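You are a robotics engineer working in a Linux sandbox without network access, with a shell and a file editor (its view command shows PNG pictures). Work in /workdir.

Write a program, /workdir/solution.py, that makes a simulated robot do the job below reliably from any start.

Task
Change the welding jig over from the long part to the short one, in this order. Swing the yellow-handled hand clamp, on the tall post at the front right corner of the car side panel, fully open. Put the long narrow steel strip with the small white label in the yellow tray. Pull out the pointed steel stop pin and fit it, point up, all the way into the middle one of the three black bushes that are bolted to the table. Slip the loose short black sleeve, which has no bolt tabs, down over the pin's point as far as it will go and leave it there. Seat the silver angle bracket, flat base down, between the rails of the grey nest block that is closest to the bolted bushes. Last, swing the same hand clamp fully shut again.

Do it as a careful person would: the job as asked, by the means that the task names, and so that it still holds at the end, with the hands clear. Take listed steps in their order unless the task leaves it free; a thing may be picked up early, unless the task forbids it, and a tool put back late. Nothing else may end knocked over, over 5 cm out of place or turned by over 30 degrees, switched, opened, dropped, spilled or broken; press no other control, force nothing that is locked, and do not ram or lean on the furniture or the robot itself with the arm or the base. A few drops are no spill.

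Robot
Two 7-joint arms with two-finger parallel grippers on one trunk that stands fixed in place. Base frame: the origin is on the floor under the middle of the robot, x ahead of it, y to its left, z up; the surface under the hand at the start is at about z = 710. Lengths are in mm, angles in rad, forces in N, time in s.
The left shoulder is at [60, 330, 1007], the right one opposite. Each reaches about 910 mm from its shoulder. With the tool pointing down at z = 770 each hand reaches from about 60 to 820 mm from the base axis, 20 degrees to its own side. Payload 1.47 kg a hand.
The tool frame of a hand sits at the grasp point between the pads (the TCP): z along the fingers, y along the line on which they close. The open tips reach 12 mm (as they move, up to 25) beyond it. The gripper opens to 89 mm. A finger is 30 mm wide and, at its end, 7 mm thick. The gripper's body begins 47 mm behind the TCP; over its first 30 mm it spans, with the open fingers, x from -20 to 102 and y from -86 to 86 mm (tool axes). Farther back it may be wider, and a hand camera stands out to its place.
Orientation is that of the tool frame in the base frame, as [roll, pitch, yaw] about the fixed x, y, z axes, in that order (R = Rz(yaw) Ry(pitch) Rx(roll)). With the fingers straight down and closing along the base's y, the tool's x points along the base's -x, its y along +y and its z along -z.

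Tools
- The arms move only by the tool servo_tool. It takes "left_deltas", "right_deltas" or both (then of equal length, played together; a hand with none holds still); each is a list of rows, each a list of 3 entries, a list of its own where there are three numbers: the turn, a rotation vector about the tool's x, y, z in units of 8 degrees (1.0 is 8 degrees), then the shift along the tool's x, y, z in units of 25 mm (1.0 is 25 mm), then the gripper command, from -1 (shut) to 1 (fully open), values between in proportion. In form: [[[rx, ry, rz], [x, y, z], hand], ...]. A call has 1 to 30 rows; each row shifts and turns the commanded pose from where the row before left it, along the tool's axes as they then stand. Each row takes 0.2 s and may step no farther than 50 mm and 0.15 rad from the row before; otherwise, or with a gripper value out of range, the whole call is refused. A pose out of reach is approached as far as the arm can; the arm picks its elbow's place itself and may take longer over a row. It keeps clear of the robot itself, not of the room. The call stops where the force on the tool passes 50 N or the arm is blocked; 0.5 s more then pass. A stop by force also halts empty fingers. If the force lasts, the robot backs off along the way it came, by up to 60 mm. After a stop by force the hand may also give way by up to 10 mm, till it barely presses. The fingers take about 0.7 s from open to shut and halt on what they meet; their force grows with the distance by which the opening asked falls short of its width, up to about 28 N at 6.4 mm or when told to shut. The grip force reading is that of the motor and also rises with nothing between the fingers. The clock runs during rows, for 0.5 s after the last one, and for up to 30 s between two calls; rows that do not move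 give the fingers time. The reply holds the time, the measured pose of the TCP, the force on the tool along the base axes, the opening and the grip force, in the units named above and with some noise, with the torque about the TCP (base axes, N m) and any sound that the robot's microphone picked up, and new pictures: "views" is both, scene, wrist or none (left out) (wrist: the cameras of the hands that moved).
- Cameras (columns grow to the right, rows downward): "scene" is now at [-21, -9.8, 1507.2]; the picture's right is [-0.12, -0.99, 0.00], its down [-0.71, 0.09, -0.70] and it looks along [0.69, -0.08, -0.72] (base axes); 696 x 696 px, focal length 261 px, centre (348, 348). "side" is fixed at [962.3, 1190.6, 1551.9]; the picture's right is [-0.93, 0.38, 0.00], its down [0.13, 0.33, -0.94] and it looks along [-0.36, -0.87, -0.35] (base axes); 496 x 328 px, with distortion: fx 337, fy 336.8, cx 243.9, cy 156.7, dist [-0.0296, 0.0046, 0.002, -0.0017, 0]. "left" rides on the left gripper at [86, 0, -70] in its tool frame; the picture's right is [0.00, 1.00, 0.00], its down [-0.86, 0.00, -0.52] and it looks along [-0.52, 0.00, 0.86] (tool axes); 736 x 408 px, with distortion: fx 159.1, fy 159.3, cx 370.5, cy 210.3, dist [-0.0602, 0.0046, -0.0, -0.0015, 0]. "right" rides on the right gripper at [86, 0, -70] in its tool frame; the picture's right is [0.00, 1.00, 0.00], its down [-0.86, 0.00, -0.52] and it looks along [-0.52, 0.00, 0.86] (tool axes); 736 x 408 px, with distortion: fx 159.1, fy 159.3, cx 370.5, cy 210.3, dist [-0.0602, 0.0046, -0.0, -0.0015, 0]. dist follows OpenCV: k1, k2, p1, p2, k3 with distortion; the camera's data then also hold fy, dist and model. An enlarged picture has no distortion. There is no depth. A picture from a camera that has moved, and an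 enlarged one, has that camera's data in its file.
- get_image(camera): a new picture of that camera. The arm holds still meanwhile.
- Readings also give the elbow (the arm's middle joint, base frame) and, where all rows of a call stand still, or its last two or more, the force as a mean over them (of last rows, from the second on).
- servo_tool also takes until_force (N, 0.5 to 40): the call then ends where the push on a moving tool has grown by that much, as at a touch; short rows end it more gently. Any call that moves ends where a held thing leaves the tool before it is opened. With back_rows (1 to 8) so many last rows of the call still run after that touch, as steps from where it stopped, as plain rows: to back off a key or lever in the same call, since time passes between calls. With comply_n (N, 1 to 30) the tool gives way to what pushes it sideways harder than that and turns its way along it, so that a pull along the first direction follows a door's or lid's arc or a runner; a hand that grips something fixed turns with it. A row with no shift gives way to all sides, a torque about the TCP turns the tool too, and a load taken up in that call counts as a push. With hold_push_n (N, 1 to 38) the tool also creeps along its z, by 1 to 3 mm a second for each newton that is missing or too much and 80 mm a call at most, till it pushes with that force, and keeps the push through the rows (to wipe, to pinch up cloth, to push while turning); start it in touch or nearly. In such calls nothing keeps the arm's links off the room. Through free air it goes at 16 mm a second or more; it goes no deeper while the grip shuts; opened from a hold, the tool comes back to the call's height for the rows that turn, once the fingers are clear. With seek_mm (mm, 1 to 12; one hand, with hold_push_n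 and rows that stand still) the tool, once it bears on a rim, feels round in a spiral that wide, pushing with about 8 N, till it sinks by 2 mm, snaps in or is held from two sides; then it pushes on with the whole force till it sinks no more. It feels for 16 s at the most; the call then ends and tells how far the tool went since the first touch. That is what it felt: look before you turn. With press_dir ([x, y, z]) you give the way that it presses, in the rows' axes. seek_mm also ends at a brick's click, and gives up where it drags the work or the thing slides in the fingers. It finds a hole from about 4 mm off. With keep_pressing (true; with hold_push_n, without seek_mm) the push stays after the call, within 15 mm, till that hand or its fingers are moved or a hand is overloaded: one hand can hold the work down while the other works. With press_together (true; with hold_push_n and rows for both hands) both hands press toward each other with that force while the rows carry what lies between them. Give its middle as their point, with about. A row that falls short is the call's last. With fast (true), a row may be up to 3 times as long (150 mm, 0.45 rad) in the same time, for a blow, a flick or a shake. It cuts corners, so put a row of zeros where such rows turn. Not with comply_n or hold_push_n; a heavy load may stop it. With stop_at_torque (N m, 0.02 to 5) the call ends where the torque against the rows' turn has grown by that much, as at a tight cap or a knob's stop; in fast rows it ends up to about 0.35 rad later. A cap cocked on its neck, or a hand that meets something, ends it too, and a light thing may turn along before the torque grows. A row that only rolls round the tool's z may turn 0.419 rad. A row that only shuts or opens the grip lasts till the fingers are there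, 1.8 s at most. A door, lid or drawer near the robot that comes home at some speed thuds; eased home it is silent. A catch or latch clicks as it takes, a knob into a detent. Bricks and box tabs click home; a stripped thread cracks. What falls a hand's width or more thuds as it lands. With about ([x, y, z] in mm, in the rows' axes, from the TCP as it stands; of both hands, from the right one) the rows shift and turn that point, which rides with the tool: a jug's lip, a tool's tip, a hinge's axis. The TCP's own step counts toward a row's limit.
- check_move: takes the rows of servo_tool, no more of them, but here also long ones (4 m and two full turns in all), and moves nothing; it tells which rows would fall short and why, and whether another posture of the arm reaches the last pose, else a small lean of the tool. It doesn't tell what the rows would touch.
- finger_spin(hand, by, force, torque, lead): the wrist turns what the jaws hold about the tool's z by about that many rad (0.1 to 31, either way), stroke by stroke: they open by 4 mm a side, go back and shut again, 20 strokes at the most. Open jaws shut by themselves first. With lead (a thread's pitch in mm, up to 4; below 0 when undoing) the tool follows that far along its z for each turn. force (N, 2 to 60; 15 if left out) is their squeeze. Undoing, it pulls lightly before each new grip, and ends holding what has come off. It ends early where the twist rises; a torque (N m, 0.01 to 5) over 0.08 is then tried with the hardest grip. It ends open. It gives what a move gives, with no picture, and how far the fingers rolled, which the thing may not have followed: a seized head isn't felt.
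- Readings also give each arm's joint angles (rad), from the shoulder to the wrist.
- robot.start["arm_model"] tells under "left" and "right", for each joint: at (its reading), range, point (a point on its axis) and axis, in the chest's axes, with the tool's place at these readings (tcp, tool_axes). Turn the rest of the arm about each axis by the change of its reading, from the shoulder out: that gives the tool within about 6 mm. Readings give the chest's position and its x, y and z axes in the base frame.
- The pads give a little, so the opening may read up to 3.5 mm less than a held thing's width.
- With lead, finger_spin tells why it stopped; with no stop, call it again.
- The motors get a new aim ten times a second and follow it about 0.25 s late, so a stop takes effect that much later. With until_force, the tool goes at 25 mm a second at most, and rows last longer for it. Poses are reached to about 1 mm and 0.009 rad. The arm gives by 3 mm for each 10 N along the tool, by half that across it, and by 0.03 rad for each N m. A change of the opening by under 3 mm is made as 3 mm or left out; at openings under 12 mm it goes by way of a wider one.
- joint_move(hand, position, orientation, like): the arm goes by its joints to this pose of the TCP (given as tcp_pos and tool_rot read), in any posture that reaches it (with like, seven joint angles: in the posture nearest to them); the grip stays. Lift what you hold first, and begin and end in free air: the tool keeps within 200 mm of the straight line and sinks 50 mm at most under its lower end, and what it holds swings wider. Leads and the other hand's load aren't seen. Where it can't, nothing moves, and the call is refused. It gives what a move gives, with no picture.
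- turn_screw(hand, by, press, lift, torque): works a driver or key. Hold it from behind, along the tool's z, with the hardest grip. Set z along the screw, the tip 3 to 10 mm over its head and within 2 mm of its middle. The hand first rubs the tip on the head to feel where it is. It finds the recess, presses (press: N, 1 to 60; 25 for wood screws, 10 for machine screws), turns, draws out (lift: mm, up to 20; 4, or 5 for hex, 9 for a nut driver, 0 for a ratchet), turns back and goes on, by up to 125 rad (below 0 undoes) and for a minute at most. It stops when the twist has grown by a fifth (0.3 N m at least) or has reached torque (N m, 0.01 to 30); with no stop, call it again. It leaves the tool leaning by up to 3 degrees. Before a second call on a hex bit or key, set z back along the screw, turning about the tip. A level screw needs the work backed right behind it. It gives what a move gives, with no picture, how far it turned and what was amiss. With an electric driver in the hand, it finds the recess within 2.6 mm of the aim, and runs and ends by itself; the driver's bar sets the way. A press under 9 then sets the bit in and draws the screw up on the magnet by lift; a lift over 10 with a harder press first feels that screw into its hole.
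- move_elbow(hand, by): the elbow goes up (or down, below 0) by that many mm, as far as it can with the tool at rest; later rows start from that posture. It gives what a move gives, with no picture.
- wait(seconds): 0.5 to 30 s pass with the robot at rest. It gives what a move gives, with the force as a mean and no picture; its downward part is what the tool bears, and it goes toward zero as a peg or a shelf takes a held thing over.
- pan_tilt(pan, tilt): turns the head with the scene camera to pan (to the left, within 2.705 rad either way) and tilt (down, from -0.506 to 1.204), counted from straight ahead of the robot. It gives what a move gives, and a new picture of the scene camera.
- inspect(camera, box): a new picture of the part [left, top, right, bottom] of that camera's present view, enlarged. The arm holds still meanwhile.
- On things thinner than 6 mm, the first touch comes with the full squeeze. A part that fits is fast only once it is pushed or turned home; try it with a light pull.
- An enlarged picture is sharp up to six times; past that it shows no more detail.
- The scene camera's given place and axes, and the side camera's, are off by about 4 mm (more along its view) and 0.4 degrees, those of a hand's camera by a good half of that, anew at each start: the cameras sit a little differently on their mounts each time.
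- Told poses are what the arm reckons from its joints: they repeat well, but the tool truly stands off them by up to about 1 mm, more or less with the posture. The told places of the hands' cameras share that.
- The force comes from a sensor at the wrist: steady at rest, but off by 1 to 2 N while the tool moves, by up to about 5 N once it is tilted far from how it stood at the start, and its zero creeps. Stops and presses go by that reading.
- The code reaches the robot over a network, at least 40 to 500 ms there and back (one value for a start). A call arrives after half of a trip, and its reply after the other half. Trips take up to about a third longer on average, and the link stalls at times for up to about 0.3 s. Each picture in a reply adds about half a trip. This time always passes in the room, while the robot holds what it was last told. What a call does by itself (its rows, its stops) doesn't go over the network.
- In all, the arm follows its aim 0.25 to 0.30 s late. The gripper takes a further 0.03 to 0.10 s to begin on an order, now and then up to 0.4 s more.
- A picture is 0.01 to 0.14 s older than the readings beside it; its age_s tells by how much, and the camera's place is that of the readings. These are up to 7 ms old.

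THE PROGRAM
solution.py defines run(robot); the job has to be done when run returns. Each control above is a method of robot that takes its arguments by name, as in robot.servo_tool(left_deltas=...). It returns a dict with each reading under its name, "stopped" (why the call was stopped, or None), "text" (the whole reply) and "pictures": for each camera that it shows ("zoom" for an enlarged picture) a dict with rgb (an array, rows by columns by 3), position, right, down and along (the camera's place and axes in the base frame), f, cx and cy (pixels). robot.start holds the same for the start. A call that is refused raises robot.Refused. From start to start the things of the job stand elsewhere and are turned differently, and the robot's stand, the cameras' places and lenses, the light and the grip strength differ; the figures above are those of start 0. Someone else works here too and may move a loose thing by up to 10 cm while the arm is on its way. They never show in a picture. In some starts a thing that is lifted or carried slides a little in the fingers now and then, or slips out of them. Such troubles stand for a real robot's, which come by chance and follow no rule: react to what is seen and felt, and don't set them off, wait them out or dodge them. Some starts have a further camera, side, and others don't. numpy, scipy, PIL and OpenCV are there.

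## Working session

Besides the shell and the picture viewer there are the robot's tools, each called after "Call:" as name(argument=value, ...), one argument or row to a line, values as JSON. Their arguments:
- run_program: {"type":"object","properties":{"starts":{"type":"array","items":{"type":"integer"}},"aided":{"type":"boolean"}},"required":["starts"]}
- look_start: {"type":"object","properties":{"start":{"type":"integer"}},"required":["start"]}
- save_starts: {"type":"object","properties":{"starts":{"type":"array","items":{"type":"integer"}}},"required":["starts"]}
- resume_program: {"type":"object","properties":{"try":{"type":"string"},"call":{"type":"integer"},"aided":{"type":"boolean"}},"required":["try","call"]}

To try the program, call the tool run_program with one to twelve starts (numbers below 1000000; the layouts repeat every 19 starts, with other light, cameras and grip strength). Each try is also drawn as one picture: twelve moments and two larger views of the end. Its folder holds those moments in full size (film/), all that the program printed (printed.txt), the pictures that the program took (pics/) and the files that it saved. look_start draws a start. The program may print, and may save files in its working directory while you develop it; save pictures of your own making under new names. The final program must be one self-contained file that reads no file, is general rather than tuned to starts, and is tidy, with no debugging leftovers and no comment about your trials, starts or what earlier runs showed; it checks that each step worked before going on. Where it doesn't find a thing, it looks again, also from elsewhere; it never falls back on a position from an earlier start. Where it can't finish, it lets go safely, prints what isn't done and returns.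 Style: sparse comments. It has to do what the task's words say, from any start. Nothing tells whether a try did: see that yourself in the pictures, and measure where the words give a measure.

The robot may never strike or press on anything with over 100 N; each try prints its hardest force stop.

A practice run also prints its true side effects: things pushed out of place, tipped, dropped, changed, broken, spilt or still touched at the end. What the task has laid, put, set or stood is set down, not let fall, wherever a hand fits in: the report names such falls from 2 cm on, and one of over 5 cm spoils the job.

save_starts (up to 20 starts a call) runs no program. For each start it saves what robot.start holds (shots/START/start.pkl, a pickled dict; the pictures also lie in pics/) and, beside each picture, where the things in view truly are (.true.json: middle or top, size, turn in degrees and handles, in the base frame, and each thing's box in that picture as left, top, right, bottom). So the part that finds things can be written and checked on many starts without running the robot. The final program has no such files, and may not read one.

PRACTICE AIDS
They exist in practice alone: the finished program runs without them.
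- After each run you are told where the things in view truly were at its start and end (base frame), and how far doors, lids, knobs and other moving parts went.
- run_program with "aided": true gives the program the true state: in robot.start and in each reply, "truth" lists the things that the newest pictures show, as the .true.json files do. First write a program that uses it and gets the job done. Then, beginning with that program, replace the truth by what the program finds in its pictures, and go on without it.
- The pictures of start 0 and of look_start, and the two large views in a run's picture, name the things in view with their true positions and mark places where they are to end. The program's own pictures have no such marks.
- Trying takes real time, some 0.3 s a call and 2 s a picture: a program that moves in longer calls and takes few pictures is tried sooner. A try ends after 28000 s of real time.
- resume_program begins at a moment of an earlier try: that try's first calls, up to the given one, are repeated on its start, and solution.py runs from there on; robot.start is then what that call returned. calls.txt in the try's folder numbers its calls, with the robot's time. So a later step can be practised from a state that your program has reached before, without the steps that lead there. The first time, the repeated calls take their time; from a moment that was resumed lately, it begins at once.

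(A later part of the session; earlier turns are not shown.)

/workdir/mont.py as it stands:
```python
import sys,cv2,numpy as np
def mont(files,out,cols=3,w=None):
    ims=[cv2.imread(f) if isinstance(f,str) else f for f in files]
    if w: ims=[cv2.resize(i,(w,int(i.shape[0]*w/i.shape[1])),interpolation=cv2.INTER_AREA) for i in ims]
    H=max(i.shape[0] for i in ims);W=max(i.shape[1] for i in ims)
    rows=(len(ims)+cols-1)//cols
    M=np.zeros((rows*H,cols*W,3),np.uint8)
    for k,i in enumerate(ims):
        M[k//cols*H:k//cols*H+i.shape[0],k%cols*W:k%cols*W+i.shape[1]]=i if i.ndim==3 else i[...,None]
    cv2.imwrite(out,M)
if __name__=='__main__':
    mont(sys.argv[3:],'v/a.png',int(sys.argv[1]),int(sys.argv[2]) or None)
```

```bash
cd /workdir && cat src/35_parts.py src/40_arm.py src/50_jig.py
```

```text
# ---------------------------------------------------------------- the things of the job

FLIP = Pose(30 * Z, turn(np.pi * Y))


class Grasp:
    """The tool's pose in a part's axes, the width between the pads, and how much it is disliked."""

    def __init__(self, tool, width, cost=0.0):
        self.tool, self.width, self.cost = tool, width, cost
        self.gap = min(width + 22, OPEN)

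    def squared(self, tool):
        """The grasp as it turns out from that tool pose, once the pads have centred and lined up the part."""
        closing = self.tool.R[:, 1]
        centred = tool.p + closing * ((self.tool.p - tool.p) @ closing)
        return Grasp(Pose(centred, align(tool.R[:, 1], closing) @ tool.R), self.width)


def grasps(frames, width, tips, cost=0.0):
    """Grasps that close along each frame's y; tips are (lean in degrees, x, z) of the fingertips, and mirrored."""
    found = []
    for lean, x, z in sorted({(side * lean, side * x, z) for lean, x, z in tips for side in (-1, 1)}):
        along = np.array([np.sin(rad(lean)), 0, -np.cos(rad(lean))])
        for closing in Y, -Y:
            tool = Pose([x, 0, z] - finger_reach(width) * along, np.c_[np.cross(closing, along), closing, along])
            found += [Grasp(frame @ tool, width, cost) for frame in frames]
    return found


def spins(count, span=2 * np.pi):
    return [Pose(R=turn(span * i / count * Z)) for i in range(count)]


class Thing:
    """Marks are points that show in its tone. Downs are the ways it can lie, the usual one first; leans need a prop."""

    def __init__(self, name, shape, tone, marks, downs=(-Z,), leans=(), yaws=30, holds=(), lathed=False):
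        self.name, self.shape, self.tone, self.marks = name, shape, tone, np.array(marks, float)
        self.yaws, self.grasps, self.lathed = yaws, list(holds), lathed
        self.corners = shape.corners()
        self.low, self.high = self.corners.min(0), self.corners.max(0)
        self.centre, self.radius = (self.low + self.high) / 2, length(self.high - self.low) / 2
        self.rests = [self.resting(align(-unit(down))) for down in downs]
        self.ways = [(rest, 1) for rest in self.rests] + [(self.resting(turn(rad(lean))), 8) for lean in leans]
        self.pose, self.rough, self.lost, self.doubts = None, True, None, []

    def resting(self, R):
        return Pose(np.r_[-(R @ self.centre)[:2], -(self.corners @ R[2]).min()], R)

    def middle(self):
        return self.pose.at(self.centre)

    def toned(self, view, marks):
        return np.mean(view.tones(marks) == self.tone, axis=-1)

    def trust(self, view, pose, support):
        """The support, lowered where much is hidden or where a loose part's faces are not plain."""
        clutter = view.clutter(self.shape, pose) if self.grasps else 0
        return support * min(0.6 + view.shown(self.shape, pose) / 2, 1) - clutter / 2

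    def match(self, view, guess, spread, step, axes=np.eye(3)):
        """As fit, but a lathed thing keeps its turn about its own axis."""
        pose, support = fit(view, self.shape, guess, spread, step, axes)
        if self.lathed:
            pose = Pose(pose.p, align(guess.R[:, 2], pose.R[:, 2]) @ guess.R)
        return pose, support

    def hunt(self, view, rest, spots, tilt, step=6, count=8):
        """Tries it lying one way at the spots, turned every way; gives (trust, pose) pairs."""
        spots = spots[view.covers(view.project(spots), 8)]
        spots = spots[self.toned(view, rest.at(self.marks) + spots[:, None]) > 0.3]
        if not len(spots):
            return []
        starts = [spin @ rest for spin in spins(1 if self.lathed and abs(rest.R[2, 2]) > 0.9 else self.yaws)]
        cells = np.floor(spots[:, :2] / (0.35 * length(view.camera.p - spots.mean(0))))
        rough = [f for cell in np.unique(cells, axis=0)
                 for f in search(view, self.shape, starts, spots[(cells == cell).all(1)], step, count)]
        spread = [9, 9, max(1, tilt / 2), tilt, tilt, 9]
        fits = [self.match(view, pose, spread, step / 1.5) for _, pose in distinct(rough, 3 * step, count)]
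        return [(self.trust(view, pose, support) - 0.12 * sum(length(pose.p - p) < 25 for p in self.doubts), pose)
                for pose, support in fits if support > 0.5 and self.toned(view, pose.at(self.marks)) >= 0.6]


def make_strip():
    tab = Pose([48.6, 0, 0], turn(np.pi / 2 * Z))
    holds = grasps([tab], 2.8, [(0, 0, 6.5), (10, 1.5, 9), (20, 3, 11.5), (30, 4, 14), (75, 6, 21), (90, 9, 21.5)])
    holds += grasps([Pose([25, 0, 0])], 32, [(180, 0, 9), (165, 2, 7)], cost=3)
    holds += grasps([Pose()], 32, [(0, 0, 0.2), (0, 22, 0.2)], cost=4)
    marks, leans = grid([-30, 0, 30], [-8, 8], [1.5]), grid([0], [-28, -14, 14, 28], [0])
    return Thing("strip", strip_shape(), GREY, marks, [-Z, Y, -Y, [-21, 0, 100]], leans, holds=holds)


def make_pin():
    tips = [(0, 0, 39), (10, 2, 41), (20, 3.5, 44), (30, -4.5, 42), (45, -2.3, 46), (70, 3, 55), (90, 8, 54)]
    return Thing("pin", pin_shape(), BLACK, ring(11, 10) + 33 * Z, [-Z, [1, 0, 0.14], [1, 0, -0.165]],
                 holds=grasps(spins(12, np.pi), 18, tips), lathed=True)


def make_sleeve():
    tips = [(0, 0, 9), (10, 2, 10.5), (20, 3.5, 12), (30, 3, 11), (45, 5, 14), (90, 12, 15)]
    frames = [spin @ end for spin in spins(12, np.pi) for end in (Pose(), FLIP)]
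    return Thing("sleeve", sleeve_shape(), BLACK, np.vstack([ring(15, 6) + z * Z for z in (5, 25)]), [-Z, X],
                 holds=grasps(frames, 41, tips), lathed=True)


def make_bracket():
    holds = grasps([Pose([0, 23.2, 0])], 2.9, [(0, 0, 15), (10, 1.5, 17.5), (20, 3, 20), (45, 5, 26), (60, 5, 28)])
    ends = [(lean, 2 * np.sin(rad(lean)), -2 * np.cos(rad(lean))) for lean in range(0, 181, 15)]
    holds += grasps([Pose([0, 8, 14], turn(np.pi / 2 * Z))], 80, ends, cost=6)
    marks = grid([-25, 0, 25], [-12, 16], [3])
    return Thing("bracket", bracket_shape(), GREY, marks, [-Z, Y, X, -X, [0, -33, 47]], ring(24, 4), holds=holds)


def make_tray():
    return Thing("tray", tray_shape(), YELLOW, grid([-45, 0, 45], [-70, 0, 70], [10]), yaws=45)


def make_bush():
    return Thing("bush", bush_shape(), BLACK, grid([-31, -23, 23, 31], [-7, 7], [4]), yaws=17)


def make_nest():
    return Thing("nest", nest_shape(), GREY, grid([-30, 0, 30], [-20, 20], [0]), yaws=36)


class Clamp(Thing):
    def __init__(self):
        super().__init__("clamp", clamp_shape(), YELLOW, grid([0], [-6, 6], [108, 140, 175]))

    def level(self):
        """The frame at the pivot with z up and x toward the panel."""
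        return Pose(self.pose.p, turn(azimuth(np.cross(self.pose.R[:, 1], Z)) * Z))

    def lean(self):
        x, _, z = self.pose.R[:, 2] @ self.level().R
        return float(np.arctan2(x, z))

    def hold(self, lean, style):
        """The tool's pose with the handle at that lean, which pivots between the pads as it swings."""
        radius, shut, opened = style
        tip = shut + (opened - shut) * (HANDLE_LEAN - lean) / HANDLE_SWING
        return self.level() @ Pose(turn(lean * Y) @ Z * radius, leaning(0, rad(tip)))

    def follow(self, point):
        """Notes that the handle now passes through point."""
        x, _, z = self.level().local(point)
        self.pose = self.level() @ Pose(R=turn(np.arctan2(x, z) * Y))

    def spot(self, view, places):
        """Tries it shut, with its pivot at the places; gives (support, pose) pairs."""
        shut = Pose(R=turn(HANDLE_LEAN * Y))
        for mark in shut.at(self.marks):
            places = places[view.tones(places + mark) == YELLOW]
        places = places[view.covers(view.project(places), 8)]
        places = places[self.toned(view, shut.at(grid([0], [0], [0, 50, 85])) + places[:, None]) == 0]
        if not len(places):
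            return []
        starts = [Pose(R=turn(yaw * Z)) @ shut for yaw in rad([-20, -10, 0, 10, 20])]
        rough = search(view, self.shape, starts, places, 6, 12)
        return [fit(view, self.shape, pose, [30, 10, 15, 1, 2, 9], 5)[::-1] for _, pose in rough]


class Place:
    """Where a part is to go: (pose, cost) goals in the target's axes, and from what height it is guided in.

    It has to be aimed within play, and is there once it lies in box with its z within tilt degrees of the target's.
    """

    def __init__(self, target, goals, entry, play=3, box=None, tilt=180):
        self.target, self.goals, self.entry, self.play, self.box, self.tilt = target, goals, entry, play, box, tilt

    def frame(self):
        return self.target.pose if self.target else Pose()

    def holds(self, part, pose, margin=0.0):
        local = self.frame().inverse() @ pose
        corners = local.at(part.corners)
        inside = np.all(corners > np.add(self.box[0], margin)) and np.all(corners < np.subtract(self.box[1], margin))
        return bool(inside) and angle(local.R[:, 2], Z) <= rad(self.tilt)


def in_tray(strip, tray):
    place = Place(tray, [], 34, 3, ([-70, -101, -14], [70, 101, 52]))
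    for i, rest in enumerate(strip.rests):
        for spot in grid([-25, 0, 25], [-50, 0, 50], [3.5]):
            goals = [Pose(spot) @ spin @ rest for spin in spins(12)]
            place.goals += [(g, 3 * (i > 0) + length(spot) / 80) for g in goals if place.holds(strip, tray.pose @ g, 13)]
    return place


def in_bush(bush):
    return Place(bush, [(spin, 0) for spin in spins(24)], 30, 0.5, ([-18, -18, -4], [18, 18, 83.5]), 6)


def on_pin(bush):
    goals = [(Pose(SLEEVE_SEAT * Z) @ spin @ end, 0) for spin in spins(12) for end in (Pose(), FLIP)]
    return Place(bush, goals, 15, 0.7, ([-25, -25, 32], [25, 25, 100]))


def in_nest(nest):
    return Place(nest, [(spin, 0) for spin in spins(2)], 12, 0.35, ([-44, -29, -4], [44, 29, 39.5]), 3.5)
# ---------------------------------------------------------------- arms

class Trouble(Exception):
    """Something did not go as planned; the step may be tried again."""


def tool_axes(heading, tilt=(0, 0, 0)):
    """Fingers down with the camera toward heading, then tilted by a rotation vector."""
    return turn(tilt) @ turn(heading * Z) @ np.diag([1.0, -1.0, -1.0])


def leaning(heading, lean):
    """As tool_axes, with the fingers swung toward heading."""
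    return tool_axes(heading, lean * np.array([np.sin(heading), -np.cos(heading), 0]))


class Arm:
    def __init__(self, robot, side):
        self.robot, self.side, start = robot, side, robot.start
        self.shoulder = np.add(start["chest position"], start["arm_model"][side]["point"][0])
        self.read(start)
        self.aim, self.width = self.pose, OPEN
        self.load, self.grasp, self.slipped, self.misses = None, None, False, []
        self.lens = start["pictures"][side]
        self.mount = self.pose.inverse() @ View(self.lens).camera
        self.outward = np.sign(self.shoulder[1])
        self.home = Pose(self.shoulder + [290, self.outward * 290, 0], tool_axes(self.outward * rad(125)))

    def read(self, reply):
        axes = Rotation.from_euler("xyz", reply[self.side + "_tool_rot"]).as_matrix()
        self.pose = Pose(reply[self.side + "_tcp_pos"], axes)
        self.opening = reply[self.side + "_opening"]
        self.force = np.array(reply[self.side + "_wrist_force"])
        self.reply = reply

    def rows(self, poses):
        steps = [a.inverse() @ b for a, b in zip([self.aim, *poses], poses)]
        rows = [[list(rotvec(s.R) / rad(8)), list(s.p / 25), 2 * self.width / OPEN - 1] for s in steps]
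        return {self.side + "_deltas": rows}

    def play(self, poses, **options):
        """Runs through the poses; gives the reason if it was stopped."""
        for first in range(0, len(poses), 30):
            part = poses[first:first + 30]
            reply = self.robot.servo_tool(**self.rows(part), **options)
            self.read(reply)
            self.aim = self.pose if reply["stopped"] else part[-1]
            if reply["stopped"]:
                self.slipped |= "left the tool" in reply["stopped"]
                return reply["stopped"]
        return None

    def split(self, pose):
        """A pose as position, tilt and a heading within half a turn of the way the arm points."""
        level = align(-pose.R[:, 2])
        bearing = azimuth(pose.p - self.shoulder)
        heading = bearing + (azimuth(level @ pose.R[:, 0]) - bearing + np.pi) % (2 * np.pi) - np.pi
        return np.r_[pose.p, -rotvec(level), heading]

    def line(self, start, goal, step=45):
        a, b = self.split(start), self.split(goal)
        turning = length(b[3:6] - a[3:6]) + abs(b[6] - a[6])
        count = int(max(length(b[:3] - a[:3]) / step, turning / 0.14)) + 1
        return [Pose(s[:3], tool_axes(s[6], s[3:6])) for s in np.linspace(a, b, count + 1)[1:]]

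    def move(self, *goals, step=45):
        """Goes through free air, and makes sure of having arrived."""
        poses = [p for a, b in zip([self.aim, *goals], goals) for p in self.line(a, b, step)]
        stopped = self.play(poses + poses[-1:])
        if not stopped and not self.near(goals[-1], 1.5):
            self.aim = self.pose
            stopped = self.play(self.line(self.aim, goals[-1], step) + poses[-1:])
        if stopped or not self.near(goals[-1], 4):
            self.aim = self.pose
            raise Trouble(f"the {self.side} hand did not get there ({stopped or 'out of reach'})")

    def near(self, goal, tolerance):
        return length(goal.p - self.pose.p) < tolerance and length(rotvec(goal.R @ self.pose.R.T)) < tolerance / 100

    def settle(self, goal, tolerance):
        """Makes up for the play in the joints."""
        self.move(goal)
        for _ in range(5):
            if length((goal.p - self.pose.p)[:2]) < tolerance:
                break
            self.play([self.aim + np.clip(0.7 * (goal.p - self.pose.p), -1, 1)] * 2)

    def feel(self, goal, force, step):
        """Goes straight toward goal; tells whether something was met."""
        return bool(self.play(self.line(self.aim, goal, step), until_force=force))

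    def grip(self, width):
        self.width = width
        self.play([self.aim])

    def holding(self, width):
        return max(width - 5, 1.2) < self.opening < width + 5

    def loaded(self):
        return self.load is not None and not self.slipped and self.holding(self.grasp.width)

    def reaches(self, goals):
        legs = [self.line(a, b) for a, b in zip([self.aim, *goals], goals)]
        poses = [leg[i * (len(leg) - 1) // 3] for leg in legs for i in (1, 2, 3)]
        return "fall short" not in self.robot.check_move(**self.rows(poses))["text"]

    def strain(self, tools):
        """How awkward tool poses over the table are; endless where they are out of reach."""
        along, wrist = tools.R[..., 2], tools.p - 247 * tools.R[..., 2] - self.shoulder
        out = unit(wrist - np.sum(wrist * along, -1, keepdims=True) * along)
        span = np.linalg.norm(wrist - 76 * out, axis=-1)
        bearing = unit((tools.p - self.shoulder) * [1, 1, 0])
        twist = np.arccos(np.clip(np.sum(tools.R[..., 0] * out, -1), -1, 1))
        lean, inward = np.arccos(np.clip(-along[..., 2], -1, 1)), np.maximum(-np.sum(along * bearing, -1), 0)
        cost = 3 * ((span - 400) / 210) ** 6 + (twist / rad(100)) ** 2 + lean / rad(18) + 6 * inward
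        for miss in self.misses:
            cost += 8 * ((np.linalg.norm(tools.p - miss.p, axis=-1) < 12) & (np.sum(tools.R * miss.R, (-2, -1)) > 2.9))
        return np.where((np.abs(span - 400) < 212) & (twist < rad(150)) & (lean < rad(100)), cost, np.inf)

    def jump(self, goal, posture):
        """Goes by the joints, into a posture like the one given for the right arm."""
        like = np.where(np.arange(7) % 2, 1, -self.outward) * posture
        angles = Rotation.from_matrix(goal.R).as_euler("xyz")
        for _ in range(4):
            try:
                self.read(self.robot.joint_move(hand=self.side, position=list(goal.p), orientation=list(angles), like=list(like)))
                break
            except self.robot.Refused:
                way = self.line(self.pose, goal)
                self.play(way[:len(way) // 3 + 1])
                self.aim = self.pose
        self.aim = self.pose
        if not self.near(goal, 10):
            raise Trouble(f"the {self.side} hand found no way")

    def unwind(self):
        self.jump(self.home, [-0.8, 0.1, 0, 2.2, 0, 0.9, 0.6])

    def look(self, point, radius):
        camera = self.pose @ self.mount
        reply = self.robot.inspect(camera=self.side, box=View(self.lens, camera).box(point, radius))
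        return View(reply["pictures"]["zoom"], camera, [(fingers(self.opening), self.pose)])

    def calibrate(self):
        """Finds how the camera really sits, from the outline of the open fingers."""
        view = self.look(self.pose.p, 40)
        view.blinds, edges = [], finger_edges()
        seen = search(view, edges, [self.pose], grid(*[np.arange(-9, 10)] * 3) @ self.pose.R.T, 1)[0][1]
        seen, support = refine([view], edges, seen, [3, 3, 3, 0.4, 0.4, 0.4], self.pose.R, 1.5, self.pose)
        self.mount = seen.inverse() @ view.camera
        return support > 0.8
# ---------------------------------------------------------------- what is known, and planning

HOVER = 75


def backed(tool, distance):
    return tool + tool.R[:, 2] * -distance


def body_points(opening, load=None, grasp=None):
    """Points on the hand and on what it holds, in the tool's axes."""
    held = [grasp.tool.local(np.vstack([load.corners, load.shape.points[::4]]))] if load else []
    return np.vstack([*hand_points(opening), *held])


class Jig:
    def __init__(self):
        self.clamp, self.tray, self.bushes, self.nests = Clamp(), make_tray(), [], []
        self.strip, self.pin, self.sleeve, self.bracket = make_strip(), make_pin(), make_sleeve(), make_bracket()
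        self.post = Thing("post", post_shape(), GREY, [Z])

    def fixed(self):
        return self.bushes + self.nests

    def known(self, *but):
        things = [self.clamp, self.tray, self.strip, self.pin, self.sleeve, self.bracket, *self.fixed()]
        return [thing for thing in things if thing.pose and thing not in but]

    def room(self, points, *but):
        """How far the points are from the table and from all known things."""
        room = points[:, 2].min() - TABLE
        for thing in self.known(*but) + [self.post] * bool(self.post.pose):
            local = thing.pose.local(points)
            local = local[np.all((local > thing.low - 60) & (local < thing.high + 60), axis=1)]
            if len(local):
                room = min(room, thing.shape.distance(local).min())
        return room

    def floors(self, thing, spots):
        """Sorts spots by what a thing would lie on there; gives (spots, how far it may be tilted) pairs."""
        groups, spots = [], spots.copy()
        for under, height, tilt in [(nest, 0, 12) for nest in self.nests] + [(self.tray, 3.5, 1)]:
            if under.pose and under is not thing:
                inside = np.all(np.abs(under.pose.local(spots)[:, :2]) < under.high[:2], axis=1)
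                groups.append((spots[inside] * [1, 1, 0] + under.pose.at(height * Z)[2] * Z, tilt))
                spots = spots[~inside]
        return groups + [(spots, 1)]

    def grounded(self, thing, pose):
        """The pose laid flat on what is under it; None if a loose part is far from lying so."""
        middle = pose.at(thing.centre)
        up = min((pose.R @ rest.R[2] for rest in thing.rests), key=lambda up: angle(up, Z))
        pose = pose.turned(rotvec(align(up)), middle)
        floor = max(spots[0, 2] for spots, _ in self.floors(thing, np.array([[*middle[:2], TABLE]])) if len(spots))
        drop = pose.at(thing.corners)[:, 2].min() - floor
        return pose + -drop * Z if not thing.grasps or (abs(drop) < 6 and angle(up, Z) < rad(3.5)) else None

    def seats(self, thing):
        """Where it may sit other than on a floor."""
        if thing is self.sleeve and self.pin.pose:
            return [self.pin.pose @ Pose(SLEEVE_SEAT * Z)]
        return [bush.pose for bush in self.bushes if thing is self.pin]

    def table(self, step):
        """The spots of the table that lie before the post and within the arms' reach."""
        far = self.clamp.pose.p[0] - 40 if self.clamp.pose else 800
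        return grid(np.arange(150, far, step), np.arange(-650, 850, step), [TABLE])

    def free_spots(self, part, near, count):
        spots = self.table(35)
        spots = spots[(spots[:, 0] > spots[:, 0].max() - 360) & (spots[:, 0] < spots[:, 0].max() - 170)]
        around = np.vstack([ring(r, 16) + 12 * Z for r in np.linspace(0, part.radius + 45, 6)])
        free = [spot for spot in spots if self.room(spot + around, part) > 11]
        return sorted(free, key=lambda spot: length(spot - near))[:count]

    def tightness(self, part, pose, grasp):
        """A cost for the lack of room around a hand that takes or leaves the part at pose."""
        tool, (blades, body) = pose @ grasp.tool, hand_points(grasp.gap)
        blades = tool.at(np.vstack([blades, hand_points(grasp.width + 8)[0], blades - 35 * Z, blades - HOVER * Z]))
        bottom = pose.at(part.corners)[:, 2].min()
        # The fingertips may graze what the part lies on.
        blades[np.abs(blades[:, 2] - bottom) < 2.5, 2] = bottom + 2.5
        room = min(self.room(blades, part), self.room(tool.at(np.vstack([body, body - HOVER * Z])), part) - 6)
        if room < 1.5 or part.shape.distance(grasp.tool.at(body)).min() < 4:
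            return np.inf
        return 0.5 * max(8 - room, 0)

    def plan(self, arms, part, start, place, holds):
        """The cheapest (cost, arm, grasp, goal) that takes the part from start (None if it is held) to a place."""
        if not place.goals:
            return None
        tools, frame = Pose([g.tool.p for g in holds], [g.tool.R for g in holds]), place.frame()
        costs = np.array([[arm.strain(frame @ goal @ tools) + cost for goal, cost in place.goals] for arm in arms])
        costs += [g.cost for g in holds]
        if start:
            costs += np.array([arm.strain(start @ tools) for arm in arms])[:, None]
        best, taking, tried = (np.inf,), {}, 0
        for a, k, g in zip(*np.unravel_index(np.argsort(costs, axis=None), costs.shape)):
            if costs[a, k, g] >= best[0] or tried > 300:
                break
            if g not in taking:
                taking[g] = self.tightness(part, start, holds[g]) if start else 0
            cost, goal = costs[a, k, g] + taking[g], place.goals[k][0]
            if cost < best[0]:
                cost, tried = cost + self.tightness(part, frame @ goal, holds[g]), tried + 1
                best = (cost, arms[a], holds[g], goal) if cost < best[0] else best
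        return best if best[0] < np.inf else None

    def on_table(self, part, near, count):
        goals = [(Pose(spot) @ spin @ rest, 2 * (i > 0)) for spot in self.free_spots(part, near, count)
                 for i, rest in enumerate(part.rests) for spin in spins(8)]
        return Place(None, goals, 12)

    def relay(self, arms, part, place):
        """Free places on the table from which the part can go on to its own."""
        stop = self.on_table(part, np.array([420, 0, TABLE]), 1)
        onward = [(goal, self.plan(arms, part, goal, place, part.grasps)) for goal, _ in stop.goals]
        stop.goals = [(goal, plan[0]) for goal, plan in onward if plan]
        return stop

    def route(self, arm, goal):
        """Poses that take the hand up, over everything known, and down to goal."""
        points, routes = body_points(arm.opening, arm.load, arm.grasp), []
        for height in (52, 70, 100, 140) if arm.load else (95, 140):
            a, b = (pose + max(TABLE + height - pose.at(points)[:, 2].min(), 0) * Z for pose in (arm.aim, goal))
            straight = arm.line(a, b, 20)
            for swerve in 0, -60, 60, -130:
                middle = straight[len(straight) // 2] + swerve * X
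                poses = arm.line(a, middle, 20) + arm.line(middle, b, 20)
                room = min(self.room(pose.at(points), arm.load) for pose in poses)
                awkward = sum(np.isinf(arm.strain(pose)) for pose in poses)
                routes.append((min(room, 15) - 3 * awkward, [a, middle, b, goal]))
                if routes[-1][0] == 15:
                    return routes[-1][1]
        return max(routes, key=lambda route: route[0])[1]
```

```bash
cd /workdir && cat x_log.py x_drop.py st.py devv.py; ls runs | tail -30
```

```text
import time as _time, pickle as _pickle, os as _os, traceback as _tb
np.set_printoptions(precision=1,suppress=True,linewidth=200)
_L=[];_S={'t':0,'n':0,'truth':{},'calls':0}
def log(*a): _L.append(f"{_S['t']:6.1f} #{_S['calls']} "+' '.join(str(x) for x in a))
def _draw(view,items):
    im=view.rgb[...,::-1].copy()
    for sh,pose in items:
        pts,px,n=view.edges(sh,pose)
        if not len(px): continue
        off,sure=view.offsets(px,n,max(1.6,.6*view.scale(pose.p)))
        for (u,v),s in zip(px,sure): cv2.circle(im,(int(round(u*16)),int(round(v*16))),14,(0,255,0) if s>.3 else (0,0,255),-1,cv2.LINE_AA,4)
    return im
_NAMES=dict(strip='test coupon',pin='locating pin',sleeve='spare bush',bracket='gusset bracket',tray='pin tray',nest='right bracket nest',bush='middle pin bush',clamp='front right hand clamp')
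def _true(th):
    t=_S['truth'].get(_NAMES.get(th.name))
    if not t or not th.pose: return ''
    if th.name=='clamp': return f"err {th.pose.p-t['pivot']} now {t['now']}"
    if 'centre' in t: return f"err {th.middle()-t['centre']} tilt {t['tilt']} yaw {t['yaw']}"
    return f"err {th.pose.p-t['top']}"
def _ps(p): return f"{p.p} tilt {np.degrees(angle(p.R[:,2],Z)):.1f} yaw {np.degrees(azimuth(p.R[:,0])):.1f}" if p else None
def _keep(tag,view,things,guess=None):
    _S['n']+=1;f=f"{_S['n']:03d}_{tag}"
    cv2.imwrite(f+'.jpg',_draw(view,[(t.shape,t.pose) for t in things if t.pose]),[1,85])
    _pickle.dump(dict(png=cv2.imencode('.png',view.rgb)[1],cam=(view.camera.p,view.camera.R),focal=view.focal,centre=view.centre,tool=[(p.p,p.R) for _,p in view.blinds],open=getattr(view,'opening',None),poses={t.name:(t.pose.p,t.pose.R) for t in things if t.pose},guess=guess and (guess.p,guess.R),known=[(t.name,t.pose.p,t.pose.R) for t in _S['jig'].known()]),open(f+'.pkl','wb'))
    return f
class _Robot:
    def __init__(s,r): s.r=r;s.start=r.start;s.Refused=r.Refused;_S['truth'].update({t['name']:t for t in r.start.get('truth',[])})
    def __getattr__(s,n):
        def f(**k):
            o=getattr(s.r,n)(**k);_S['calls']+=1;_S['t']=o.get('t',_S['t']);_S['truth'].update({t['name']:t for t in o.get('truth') or []})
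            if o.get('stopped') and 'changed by' not in o['stopped']: log('   STOP',n,o['stopped'][:170])
            for l in o['text'].split('\n'):
                if 'sound' in l or 'heard' in l or 'fall short' in l: log('   >',l[:200])
            return o
        return f
def _wrap(cls,name,after):
    old=getattr(cls,name)
    def new(self,*a,**k):
        try: r=old(self,*a,**k)
        except Trouble as e: log(name,'TROUBLE',e);raise
        if after: after(self,r,*a,**k)
        return r
    setattr(cls,name,new)
_sup=[]
_wrap(Thing,'match',lambda s,r,*a,**k:_sup.append(round(r[1],2)))
_wrap(Arm,'look',lambda s,r,*a:setattr(r,'opening',s.opening))
_wrap(Arm,'calibrate',lambda s,r:log('calib',s.side,r,s.mount.p))
_wrap(Arm,'grip',lambda s,r,w:log('grip',s.side,round(w),'->',s.opening,'p',s.pose.p,'f',s.force,'q',np.array(s.reply[s.side+'_joint angles'])))
_wrap(Arm,'feel',lambda s,r,g,f,st:log('feel',f,r,'left',g.p-s.pose.p,'f',s.force,'tq',np.array(s.reply[s.side+'_ft_torque'])*10))
_wrap(Arm,'settle',lambda s,r,g,t:log('settle',g.p-s.pose.p,np.degrees(rotvec(g.R@s.pose.R.T))))
def _pl(s,r,arms,part,start,place,holds):
    if start is part.pose or start is None:
        t=r and (part.pose@r[2].tool);u=r and place.frame()@r[3]@r[2].tool
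        log('plan',part.name,r and (round(float(r[0]),1),r[1].side,'w',r[2].width,'lean',round(np.degrees(angle(t.R[:,2],-Z))),'head',round(np.degrees(azimuth(t.R[:,0]))),'->',round(np.degrees(angle(u.R[:,2],-Z))),round(np.degrees(azimuth(u.R[:,0])))))
_wrap(Jig,'plan',_pl)
_wrap(Arm,'reaches',lambda s,r,g:log('reaches',r))
_sight=Eyes.sight
def _sight2(s,arm,thing,view=None):
    view=view or arm.look(thing.middle(),thing.radius+(20 if thing.rough else 8));_sup.clear();b=thing.pose
    r=_sight(s,arm,thing,view);log('sight',thing.name,r,_sup,'d',thing.pose.p-b.p,_ps(thing.pose),_true(thing),_keep(thing.name,view,[thing]+[arm.load]*bool(arm.load),b));return r
Eyes.sight=_sight2
_inh=Eyes.in_hand
def _inh2(s,arm,view):
    _sup.clear();b=arm.grasp.tool.inverse();_inh(s,arm,view);a=arm.grasp.tool.inverse()
    log('in hand',arm.load.name,_sup,'d',a.at(arm.load.centre)-b.at(arm.load.centre),np.degrees(rotvec(a.R@b.R.T)),_true(arm.load))
Eyes.in_hand=_inh2
_wrap(Eyes,'spot',lambda s,r,t,v,rs,*a:log('spot',t.name,len(v),r,_ps(t.pose),_true(t),_keep('spot_'+t.name,v[0],[t]) if len(v)==1 else ''))
_wrap(Job,'sight_clamp',lambda s,r,v:log('clamp',len(v),s.jig.clamp.pose.p,'lean',round(np.degrees(s.jig.clamp.lean()),1),'yaw',round(np.degrees(azimuth(s.jig.clamp.level().R[:,0])),1),_true(s.jig.clamp),_keep('clamp',v[0],[s.jig.clamp])))
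_wrap(Job,'handle_grasp',lambda s,r,*a:log('handle grasp',r))
_wrap(Job,'pull_handle',lambda s,r,arm,*l:log('pulled',bool(r),round(np.degrees(s.jig.clamp.lean()),1),'f',arm.force,'open',arm.opening))
for _n in 'pick carry lower release recover approach travel'.split(): _wrap(Job,_n,None)
_init=Job.__init__
def _init2(s,r): _init(s,r);_S['jig']=s.jig;_S['job']=s
Job.__init__=_init2
_run=run;_print=print
def print(*a): log('PRINT',*a);(a[0]!='Done:') and _print(round(_S['t']),*a)
def run(robot):
    t0=_time.process_time()
    try: _run(_Robot(robot))
    except Exception: log(_tb.format_exc());_print(_tb.format_exc()[-600:])
    finally:
        open('log.txt','w').write('\n'.join(_L)+'\n');_print('t',round(_S['t']),'calls',_S['calls'],'cpu',round(_time.process_time()-t0),'MB',__import__('resource').getrusage(0).ru_maxrss//1024)
DROP=('strip','pin','sleeve','bracket');SEED=1
_trv=Job.travel;_dropped=set()
def _trv2(s,arm,goal):
    part=arm.load
    if part and part.name in DROP and part.name not in _dropped:
        _dropped.add(part.name);rng=np.random.default_rng(int(abs(arm.mount.p[0])*1000)+SEED+len(_dropped))
        goals=s.jig.route(arm,goal);poses=[p for a,b in zip([arm.aim,*goals],goals) for p in arm.line(a,b,45)]
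        k=int(rng.uniform(0,1)*len(poses));arm.play(poses[:k]);arm.width=arm.grasp.width+14
        arm.play(poses[k:k+2]);arm.width=0;arm.play([arm.aim]*4);arm.slipped=True;log('DROPPED',part.name,arm.pose.p)
        raise Trouble('induced drop '+part.name)
    return _trv(s,arm,goal)
Job.travel=_trv2
_steps=Job.steps
def _steps2(s):
    def soft(name,f):
        def g():
            r=persist(s.arms[0].robot,f,6)
            if not r: print('FAILED',name)
            return True
        return name,g
    return [soft(*x) for x in _steps(s)[1:-1]]
Job.steps=_steps2
import sys,glob,re
for run in [r for p in sys.argv[1:] for r in sorted(glob.glob('runs/'+p),key=lambda r:(r[:8],int(r.split('start')[1])))]:
    try: L=open(run+'/log.txt').read().split('\n')
    except: continue
    cur=None;out={}
    for l in L:
        m=re.search(r'in hand (\w+)',l)
        if m: cur=m[1]
        m=re.search(r'feel 8 True left \[(.*?)\]',l)
        if m and cur: out.setdefault(cur,[]).append(round(-35-float(m[1].split()[2])))
    print(run[5:],' '.join(f'{k}{v}' for k,v in out.items()),'pulls',sum('pulled' in l for l in L),'slips',sum('left the tool' in l and 'STOP' in l for l in L))
import sys,json,glob,pickle,time,copy
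for _f in sorted(glob.glob('/workdir/src/*.py')): exec(compile(open(_f).read(),_f,'exec'))
from dev import loadpic,truth
from mont import mont
np.set_printoptions(precision=1,suppress=True,linewidth=170)
def draw(view,items,k=1,crop=None,size=None,gamma=1):
    im=cv2.resize(view.rgb[...,::-1],None,fx=k,fy=k,interpolation=cv2.INTER_CUBIC).copy();allp=[]
    if gamma!=1: im=(255*(im/255.)**gamma).astype(np.uint8)
    for sh,pose in items:
        pts,px,n=view.edges(sh,pose)
        if not len(px): continue
        off,sure=view.offsets(px,n,max(1.6,.6*view.scale(pose.p)));allp.append(px)
        for (u,v),s in zip((px+.5)*k-.5,sure): cv2.circle(im,(int(round(u*16)),int(round(v*16))),16,(0,255,0) if s>.3 else (0,0,255),-1,cv2.LINE_AA,4)
    if crop and allp:
        a=np.vstack(allp)*k;lo=np.maximum(a.min(0)-crop,0).astype(int);hi=(a.max(0)+crop).astype(int);im=im[lo[1]:hi[1],lo[0]:hi[0]]
    if size: f=size/max(im.shape[:2]);im=cv2.resize(im,None,fx=f,fy=f,interpolation=cv2.INTER_AREA)
    return im
def bundle(build,x0,sig,bands=(3,2,1.5,1,.7,.6,.5,.5),show=lambda n:True):
    names=list(x0);x=np.array([x0[n] for n in names],float);x00=x.copy();sg=np.array([sig.get(n,3.) for n in names])
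    for band in bands:
        base=build(dict(zip(names,x)));obs=[]
        for v,sh,po in base:
            P,T=sh.edges_all(po.local(v.camera.p));ok=~sh.hides(P,po.local(v.camera.p))&v.clear(po.at(P))
            px=v.project(po.at(P));al=unit(v.project(po.at(P+.1*T))-px);n=al[:,::-1]*[1,-1];w=max(band*v.scale(po.p),1.6)
            off,sure=v.offsets(np.clip(px,-50,2000),n,w);obs.append((px,n,off,np.sqrt(sure*ok/(1+(2.5*off/w)**2))/(.7*w),ok,sure))
        J=[]
        for i in range(len(x)):
            xx=x.copy();xx[i]+=1e-3;col=[]
            for (v,sh,po),(px,n,off,w,ok,_) in zip(build(dict(zip(names,xx))),obs):
                P,T=sh.edges_all(po.local(v.camera.p))
                col.append(np.sum((v.project(po.at(P))-px)*n,1)*1e3*w if len(P)==len(px) else 0*w)
            J.append(np.concatenate(col))
        J=np.vstack([np.array(J).T,np.diag(1/sg)]);r=np.r_[np.concatenate([o[2]*o[3] for o in obs]),(x00-x)/sg]
        x+=np.linalg.lstsq(J,r,rcond=None)[0]
    sd=np.sqrt(np.diag(np.linalg.inv(J.T@J)))
    print(' '.join(f'{n}={v:.2f}({s:.2f})' for n,v,s in zip(names,x,sd) if show(n)));print('support',[round(float(o[5][o[4]].mean()),2) for o in obs])
    return dict(zip(names,x))
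def edges_all(self,eye):
    points, tangents = [self.points], [self.tangents]
    for frame, r0, z0, r1, z1 in self.cones:
        e = frame.local(eye)
        reach = (r0 + (r1 - r0) * (e[2] - z0) / (z1 - z0)) / (length(e[:2]) + 1e-9)
        for sign in (-1, 1) if abs(reach) < 1 else ():
            out = ring(1, 1, azimuth(e) + sign * np.arccos(reach))[0]
            a, b = frame.at([r0 * out + z0 * Z, r1 * out + z1 * Z])
            points.append(self.samples(a, b));tangents.append(np.tile(unit(b - a), (len(points[-1]), 1)))
    return np.vstack(points), np.vstack(tangents)
Shape.edges_all=edges_all
def withmount(v,x,s=''):
    w=copy.copy(v);w.camera=v.camera@Pose([x[s+'mx'],x[s+'my'],x[s+'mz']],turn(rad([x[s+'rx'],x[s+'ry'],x[s+'rz']])));return w
M0=dict(mx=0,my=0,mz=0,rx=0,ry=0,rz=0);MS=dict(mx=3,my=3,mz=4,rx=.3,ry=.3,rz=.3)
STARTS=[1,3,4,5,6,7,8,9,10,12,17,18]
def survey(s): return pickle.load(open(f'/workdir/runs/008_start{s}/survey.pkl','rb'))
def shotview(d): return View(d['pic'],Pose(*d['cam']),[(fingers(d['open']),Pose(*d['tool']))])
def tpose(T,name,dz=None):
    t=T[name];c=np.array(t.get('centre',t.get('top')),float)
    if 'foot_top_z' in t: c[2]=t['foot_top_z'][0]
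    return Pose(c,turn(rad(t['yaw'])*Z))
def logged(f):
    d=pickle.load(open(f,'rb'));v=View.__new__(View);v.rgb=cv2.imdecode(d['png'],1);v.camera=Pose(*d['cam']);v.focal=d['focal'];v.centre=d['centre'];v.distortion=None
    v.size=np.array(v.rgb.shape[1::-1]);v.blinds=[(fingers(d['open']),Pose(*t)) for t in d['tool']] if d['open'] else [];v.scenery=[];v.maps={}
    return v,d
MAKE=dict(strip=make_strip,pin=make_pin,sleeve=make_sleeve,bracket=make_bracket,tray=make_tray,bush=make_bush,nest=make_nest,clamp=Clamp)
TH={k:m() for k,m in MAKE.items()}
def staged(f,name):
    v,d=logged(f);p=Pose(*d['poses'][name])
    v.scenery=[(TH[n].shape,Pose(a,b)) for n,a,b in d['known'] if not(n==name and length(a-p.p)<1e-6)]
    return v,d,p
018_start15
018_start16
018_start17
018_start2
018_start4
018_start6
018_start7
019_start0
019_start1
019_start11
019_start13
019_start16
019_start17
019_start2
019_start7
020_start7
021_start13
022_start16
023_start0
023_start12
023_start3
023_start5
023_start8
023_start9
024_start10
024_start12
024_start14
024_start4
024_start5
024_start9
```

```bash
cd /workdir && for s in 9 4 10; do echo "=== $s"; awk '/DROPPED pin/,/FAILED fit|DROPPED sleeve/' runs/024_start$s/log.txt | cut -c1-230 | head -60; done
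```

```text
=== 9
 190.4 #69 DROPPED pin [528.5 101.1 820.7]
 190.4 #69 carry TROUBLE induced drop pin
 190.4 #69 lower TROUBLE induced drop pin
 191.8 #70 grip right 22 -> 21.9 p [528.5 101.1 820.7] f [ 0.   0.4 -0.1] q [ 0.2  0.9  0.9  1.4 -0.7  1.1  0.3]
 193.1 #71 PRINT Trouble: induced drop pin
 200.0 #77 spot pin 1 False None  015_spot_pin
 214.3 #80 spot pin 1 False None  016_spot_pin
 226.4 #85 spot pin 3 False None  
 239.1 #98 spot pin 12 False None  
 277.8 #100 spot pin 1 False None  017_spot_pin
 284.2 #103 spot pin 1 False None  018_spot_pin
 301.3 #108 spot pin 1 False None  019_spot_pin
 309.4 #110 spot pin 1 False None  020_spot_pin
 322.6 #114 spot pin 1 False None  021_spot_pin
 328.6 #116 spot pin 1 False None  022_spot_pin
 346.7 #121 spot pin 1 False None  023_spot_pin
 353.4 #123 spot pin 1 False None  024_spot_pin
 353.4 #123 approach TROUBLE the pin is not to be seen
 353.4 #123 PRINT Trouble: the pin is not to be seen
 365.2 #129 spot pin 3 False None  
 375.2 #142 spot pin 12 False None  
 410.0 #144 spot pin 1 False None  025_spot_pin
 415.8 #147 spot pin 1 False None  026_spot_pin
 432.7 #152 spot pin 1 False None  027_spot_pin
 439.8 #154 spot pin 1 False None  028_spot_pin
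 452.7 #158 spot pin 1 False None  029_spot_pin
 459.1 #161 spot pin 1 False None  030_spot_pin
 476.0 #166 spot pin 1 False None  031_spot_pin
 482.7 #168 spot pin 1 False None  032_spot_pin
 482.7 #168 approach TROUBLE the pin is not to be seen
 482.7 #168 PRINT Trouble: the pin is not to be seen
 496.0 #174 spot pin 3 False None  
 506.9 #187 spot pin 12 False None  
 546.7 #190 spot pin 1 False None  033_spot_pin
 551.4 #192 spot pin 1 False None  034_spot_pin
 567.9 #197 spot pin 1 False None  035_spot_pin
 575.2 #199 spot pin 1 False None  036_spot_pin
 588.2 #203 spot pin 1 False None  037_spot_pin
 593.6 #205 spot pin 1 False None  038_spot_pin
 609.3 #209 spot pin 1 False None  039_spot_pin
 616.0 #211 spot pin 1 False None  040_spot_pin
 616.0 #211 approach TROUBLE the pin is not to be seen
 616.0 #211 PRINT Trouble: the pin is not to be seen
 627.7 #217 spot pin 3 False None  
 639.2 #230 spot pin 12 False None  
 677.9 #232 spot pin 1 False None  041_spot_pin
 684.1 #235 spot pin 1 False None  042_spot_pin
 701.1 #240 spot pin 1 False None  043_spot_pin
 708.7 #242 spot pin 1 False None  044_spot_pin
 724.2 #248 spot pin 1 False None  045_spot_pin
 729.3 #250 spot pin 1 False None  046_spot_pin
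 746.7 #255 spot pin 1 False None  047_spot_pin
 753.8 #257 spot pin 1 False None  048_spot_pin
 753.8 #257 approach TROUBLE the pin is not to be seen
 753.8 #257 PRINT Trouble: the pin is not to be seen
 767.3 #264 spot pin 3 False None  
 778.3 #277 spot pin 12 False None  
 815.9 #279 spot pin 1 False None  049_spot_pin
 821.9 #282 spot pin 1 False None  050_spot_pin
 840.0 #288 spot pin 1 False None  051_spot_pin
=== 4
 326.8 #90 DROPPED pin [566.9  14.2 825.9]
 326.8 #90 carry TROUBLE induced drop pin
 326.8 #90 lower TROUBLE induced drop pin
 327.8 #91 grip right 22 -> 21.9 p [566.9  14.1 826. ] f [-0.2  0.2  0.7] q [-0.1  0.9  1.   1.5 -0.8  1.1  0.6]
 329.0 #92 PRINT Trouble: induced drop pin
 337.7 #99 spot pin 1 False None  020_spot_pin
 349.6 #102 spot pin 1 False None  021_spot_pin
 362.1 #108 spot pin 3 False None  
 369.0 #121 spot pin 12 False None  
 394.5 #123 spot pin 1 False None  022_spot_pin
 399.9 #126 spot pin 1 False None  023_spot_pin
 416.0 #131 spot pin 1 False None  024_spot_pin
 422.7 #133 spot pin 1 False None  025_spot_pin
 434.9 #137 spot pin 1 False None  026_spot_pin
 440.2 #139 spot pin 1 True [ 417.1 -114.4  728.8] tilt 97.9 yaw 0.0 err [-165.5 -111.4    1.3] tilt 98 yaw 9.0 027_spot_pin
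 440.2 #139 plan pin None
 440.2 #139 plan pin (11.6, 'left', 'w', 18, 'lean', 28, 'head', -3, '->', 11, -45)
 440.2 #140    > left hand would fall short: row 15, 16, 17, 18 (row 15: the arm would meet the other arm; short by 61.0 mm and 0.279 rad; no clear posture reaches the last pose from here; it does with the tool turned
 440.2 #140 reaches False
 440.2 #140 plan pin None
 440.2 #140 plan pin (11.7, 'right', 'w', 18, 'lean', 8, 'head', -3, '->', 9, -45)
 440.2 #141 reaches True
 451.7 #143 sight tray True [0.92] d [-2.1  0.9  2.4] [ 349.5 -124.9  709.9] tilt 0.2 yaw 22.1 err [-0.4  0.1  0.6] tilt 0 yaw -158.0 028_tray
 451.7 #144 sight pin False [0.05, 0.05] d [0. 0. 0.] [ 417.1 -114.4  728.8] tilt 97.9 yaw 0.0 err [-165.5 -111.4    1.3] tilt 98 yaw 9.0 029_pin
 451.7 #145 spot pin 1 False None  030_spot_pin
 462.9 #151 spot pin 3 False None  
 470.3 #164 spot pin 12 False None  
 501.3 #167 spot pin 1 True [ 232.5 -414.9  709.9] tilt 0.1 yaw -0.0 err [-310.4 -413.9   27.9] tilt 98 yaw 9.0 031_spot_pin
 501.3 #167 plan pin (4.7, 'left', 'w', 18, 'lean', 20, 'head', -75, '->', 20, -30)
 517.8 #172 travel TROUBLE the left hand did not get there (out of reach)
 517.8 #172 approach TROUBLE the left hand did not get there (out of reach)
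 517.8 #172 PRINT Trouble: the left hand did not get there (out of reach)
 526.3 #179 spot pin 1 False None  032_spot_pin
 537.1 #181 spot pin 1 False None  033_spot_pin
 545.7 #186 spot pin 3 False None  
 552.7 #199 spot pin 12 False None  
 580.5 #201 spot pin 1 False None  034_spot_pin
 586.0 #204 spot pin 1 True [ 300.6 -233.8  710. ] tilt 1.2 yaw 0.0 err [-241.7 -233.2   28. ] tilt 98 yaw 9.0 035_spot_pin
 586.0 #204 plan pin (3.1, 'left', 'w', 18, 'lean', 1, 'head', -45, '->', 0, -30)
 601.7 #208 sight pin False [0.18, 0.15] d [0. 0. 0.] [ 300.6 -233.8  710. ] tilt 1.2 yaw 0.0 err [-241.7 -233.2   28. ] tilt 98 yaw 9.0 036_pin
 601.7 #209 spot pin 1 True [249.3 -52.4 721.4] tilt 80.6 yaw -71.9 err [-275.7  -86.5    5.9] tilt 98 yaw 9.0 037_spot_pin
 601.7 #209 plan pin None
 601.7 #209 plan pin None
 623.5 #214 sight pin False [0.2, 0.4, 0.35] d [0. 0. 0.] [249.3 -52.4 721.4] tilt 80.6 yaw -71.9 err [-275.7  -86.5    5.9] tilt 98 yaw 9.0 038_pin
 623.5 #215 spot pin 1 False None  039_spot_pin
 635.6 #221 spot pin 3 False None  
 644.6 #234 spot pin 12 False None  
 671.9 #236 spot pin 1 False None  040_spot_pin
 676.5 #238 spot pin 1 False None  041_spot_pin
 691.9 #242 spot pin 1 False None  042_spot_pin
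 699.3 #244 spot pin 1 False None  043_spot_pin
 711.7 #248 spot pin 1 True [ 374.8 -206.8  731.2] tilt 98.1 yaw -168.0 err [-129.1 -199.3    3.6] tilt 98 yaw 9.0 044_spot_pin
 711.7 #248 plan pin None
 711.7 #248 plan pin None
 720.2 #250 sight pin False [0.18, 0.2] d [0. 0. 0.] [ 374.8 -206.8  731.2] tilt 98.1 yaw -168.0 err [-129.1 -199.3    3.6] tilt 98 yaw 9.0 045_pin
 720.2 #251 spot pin 1 False None  046_spot_pin
 732.0 #257 spot pin 3 False None  
 738.6 #270 spot pin 12 False None  
 764.8 #272 spot pin 1 False None  047_spot_pin
 769.4 #274 spot pin 1 False None  048_spot_pin
=== 10
 200.4 #79 DROPPED pin [ 494.  -155.2  825.7]
 200.4 #79 carry TROUBLE induced drop pin
 200.4 #79 lower TROUBLE induced drop pin
 201.6 #80 grip right 22 -> 22.1 p [ 494.  -155.1  825.7] f [ 0.1 -0.1 -0.1] q [-1.7 -0.4  2.   2.2  0.5  0.8 -0.3]
 202.9 #81 PRINT Trouble: induced drop pin
 210.4 #88 spot pin 1 False None  019_spot_pin
 222.7 #91 spot pin 1 False None  020_spot_pin
 235.8 #97 spot pin 3 False None  
 249.4 #110 spot pin 12 False None  
 287.5 #112 spot pin 1 True [ 212.7 -272.3  721.2] tilt 80.6 yaw -24.0 err [-306.6 -276.8    5.7] tilt 98 yaw 135.0 021_spot_pin
 287.5 #112 plan pin None
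 287.5 #112 plan pin None
 298.5 #114 travel TROUBLE the right hand did not get there (out of reach)
 298.5 #114 approach TROUBLE the right hand did not get there (out of reach)
 298.5 #114 PRINT Trouble: the right hand did not get there (out of reach)
 309.7 #122 spot pin 1 False None  022_spot_pin
 322.0 #124 spot pin 1 False None  023_spot_pin
 331.8 #129 spot pin 3 False None  
 342.9 #142 spot pin 12 False None  
 380.9 #144 spot pin 1 False None  024_spot_pin
 386.4 #146 spot pin 1 False None  025_spot_pin
 401.9 #150 spot pin 1 False None  026_spot_pin
 408.2 #152 spot pin 1 False None  027_spot_pin
 420.9 #156 spot pin 1 False None  028_spot_pin
 427.8 #159 spot pin 1 False None  029_spot_pin
 445.6 #165 spot pin 1 False None  030_spot_pin
 452.4 #167 spot pin 1 False None  031_spot_pin
 452.4 #167 approach TROUBLE the pin is not to be seen
 452.4 #167 PRINT Trouble: the pin is not to be seen
 465.5 #174 spot pin 3 False None  
 477.4 #187 spot pin 12 False None  
 515.4 #189 spot pin 1 False None  032_spot_pin
 522.3 #192 spot pin 1 False None  033_spot_pin
 540.3 #198 spot pin 1 False None  034_spot_pin
 547.4 #200 spot pin 1 False None  035_spot_pin
 561.3 #205 spot pin 1 False None  036_spot_pin
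 567.2 #207 spot pin 1 False None  037_spot_pin
 584.0 #212 spot pin 1 True [368.7  70.1 728. ] tilt 97.2 yaw -96.1 err [-182.   125.7    1. ] tilt 98 yaw 135.0 038_spot_pin
 584.0 #212 plan pin (10.7, 'left', 'w', 18, 'lean', 52, 'head', -93, '->', 45, -120)
 584.0 #213 reaches True
 593.7 #215 sight sleeve True [0.9] d [-3.9  3.1  0.6] [372.8  49.6 709.5] tilt 0.0 yaw -0.0 err [-0.2 -0.4 -0.5] tilt 0 yaw -74.0 039_sleeve
 593.7 #216 sight pin False [0.13, 0.15] d [0. 0. 0.] [368.7  70.1 728. ] tilt 97.2 yaw -96.1 err [-182.   125.7    1. ] tilt 98 yaw 135.0 040_pin
 593.7 #217 spot pin 1 False None  041_spot_pin
 609.4 #224 spot pin 3 False None  
 621.3 #237 spot pin 12 False None  
 659.3 #239 spot pin 1 False None  042_spot_pin
 666.4 #242 spot pin 1 False None  043_spot_pin
 683.9 #247 spot pin 1 True [303.1 242.1 727.9] tilt 98.0 yaw -60.0 err [-274.2  289.4    0.3] tilt 98 yaw 135.0 044_spot_pin
 683.9 #247 plan pin None
 683.9 #247 plan pin (13.6, 'right', 'w', 18, 'lean', 8, 'head', 128, '->', 9, 45)
 683.9 #248    > right hand would fall short: row 3, 4, 5, 6, 7, 8, 9, 10, 11, 12, 13, 14, 15 (row 3: the arm would meet the other arm; short by 250.0 mm and 1.187 rad; another posture of the arm reaches the last pose
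 683.9 #248 reaches False
 683.9 #248 plan pin None
 683.9 #248 plan pin (15.5, 'right', 'w', 18, 'lean', 8, 'head', -52, '->', 9, -45)
 683.9 #249    > right hand would fall short: row 3, 4, 5, 6, 7, 8, 9, 10, 11, 12, 13, 14, 15 (row 3: the arm would meet the robot's body; short by 250.0 mm and 0.332 rad; another posture of the arm reaches the last p
 683.9 #249 reaches False
 683.9 #249 plan pin None
 683.9 #249 plan pin (21.6, 'right', 'w', 18, 'lean', 8, 'head', 128, '->', 9, 45)
 683.9 #250    > right hand would fall short: row 3, 4, 5, 6, 7, 8, 9, 10, 11, 12, 13, 14, 15 (row 3: the arm would meet the other arm; short by 250.0 mm and 1.187 rad; another posture of the arm reaches the last pose
 683.9 #250 reaches False
```

```bash
cd /workdir && python3 mont.py 3 1500 runs/024_start9/015_spot_pin.jpg runs/024_start4/020_spot_pin.jpg runs/024_start10/019_spot_pin.jpg runs/024_start9/016_spot_pin.jpg runs/024_start4/021_spot_pin.jpg runs/024_start10/020_spot_pin.jpg
```

```text
(no output)
```

View /workdir/v/a.png

```text
read_image /workdir/v/a.png failed: ret.returncode=1, ret.stderr=b'convert: the picture is 4500x3000 pixels; each side may be at most 4096\n'
```

```bash
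cd /workdir && python3 mont.py 3 600 runs/024_start9/015_spot_pin.jpg runs/024_start4/020_spot_pin.jpg runs/024_start10/019_spot_pin.jpg runs/024_start9/016_spot_pin.jpg runs/024_start4/021_spot_pin.jpg runs/024_start10/020_spot_pin.jpg
```

```text
(no output)
```

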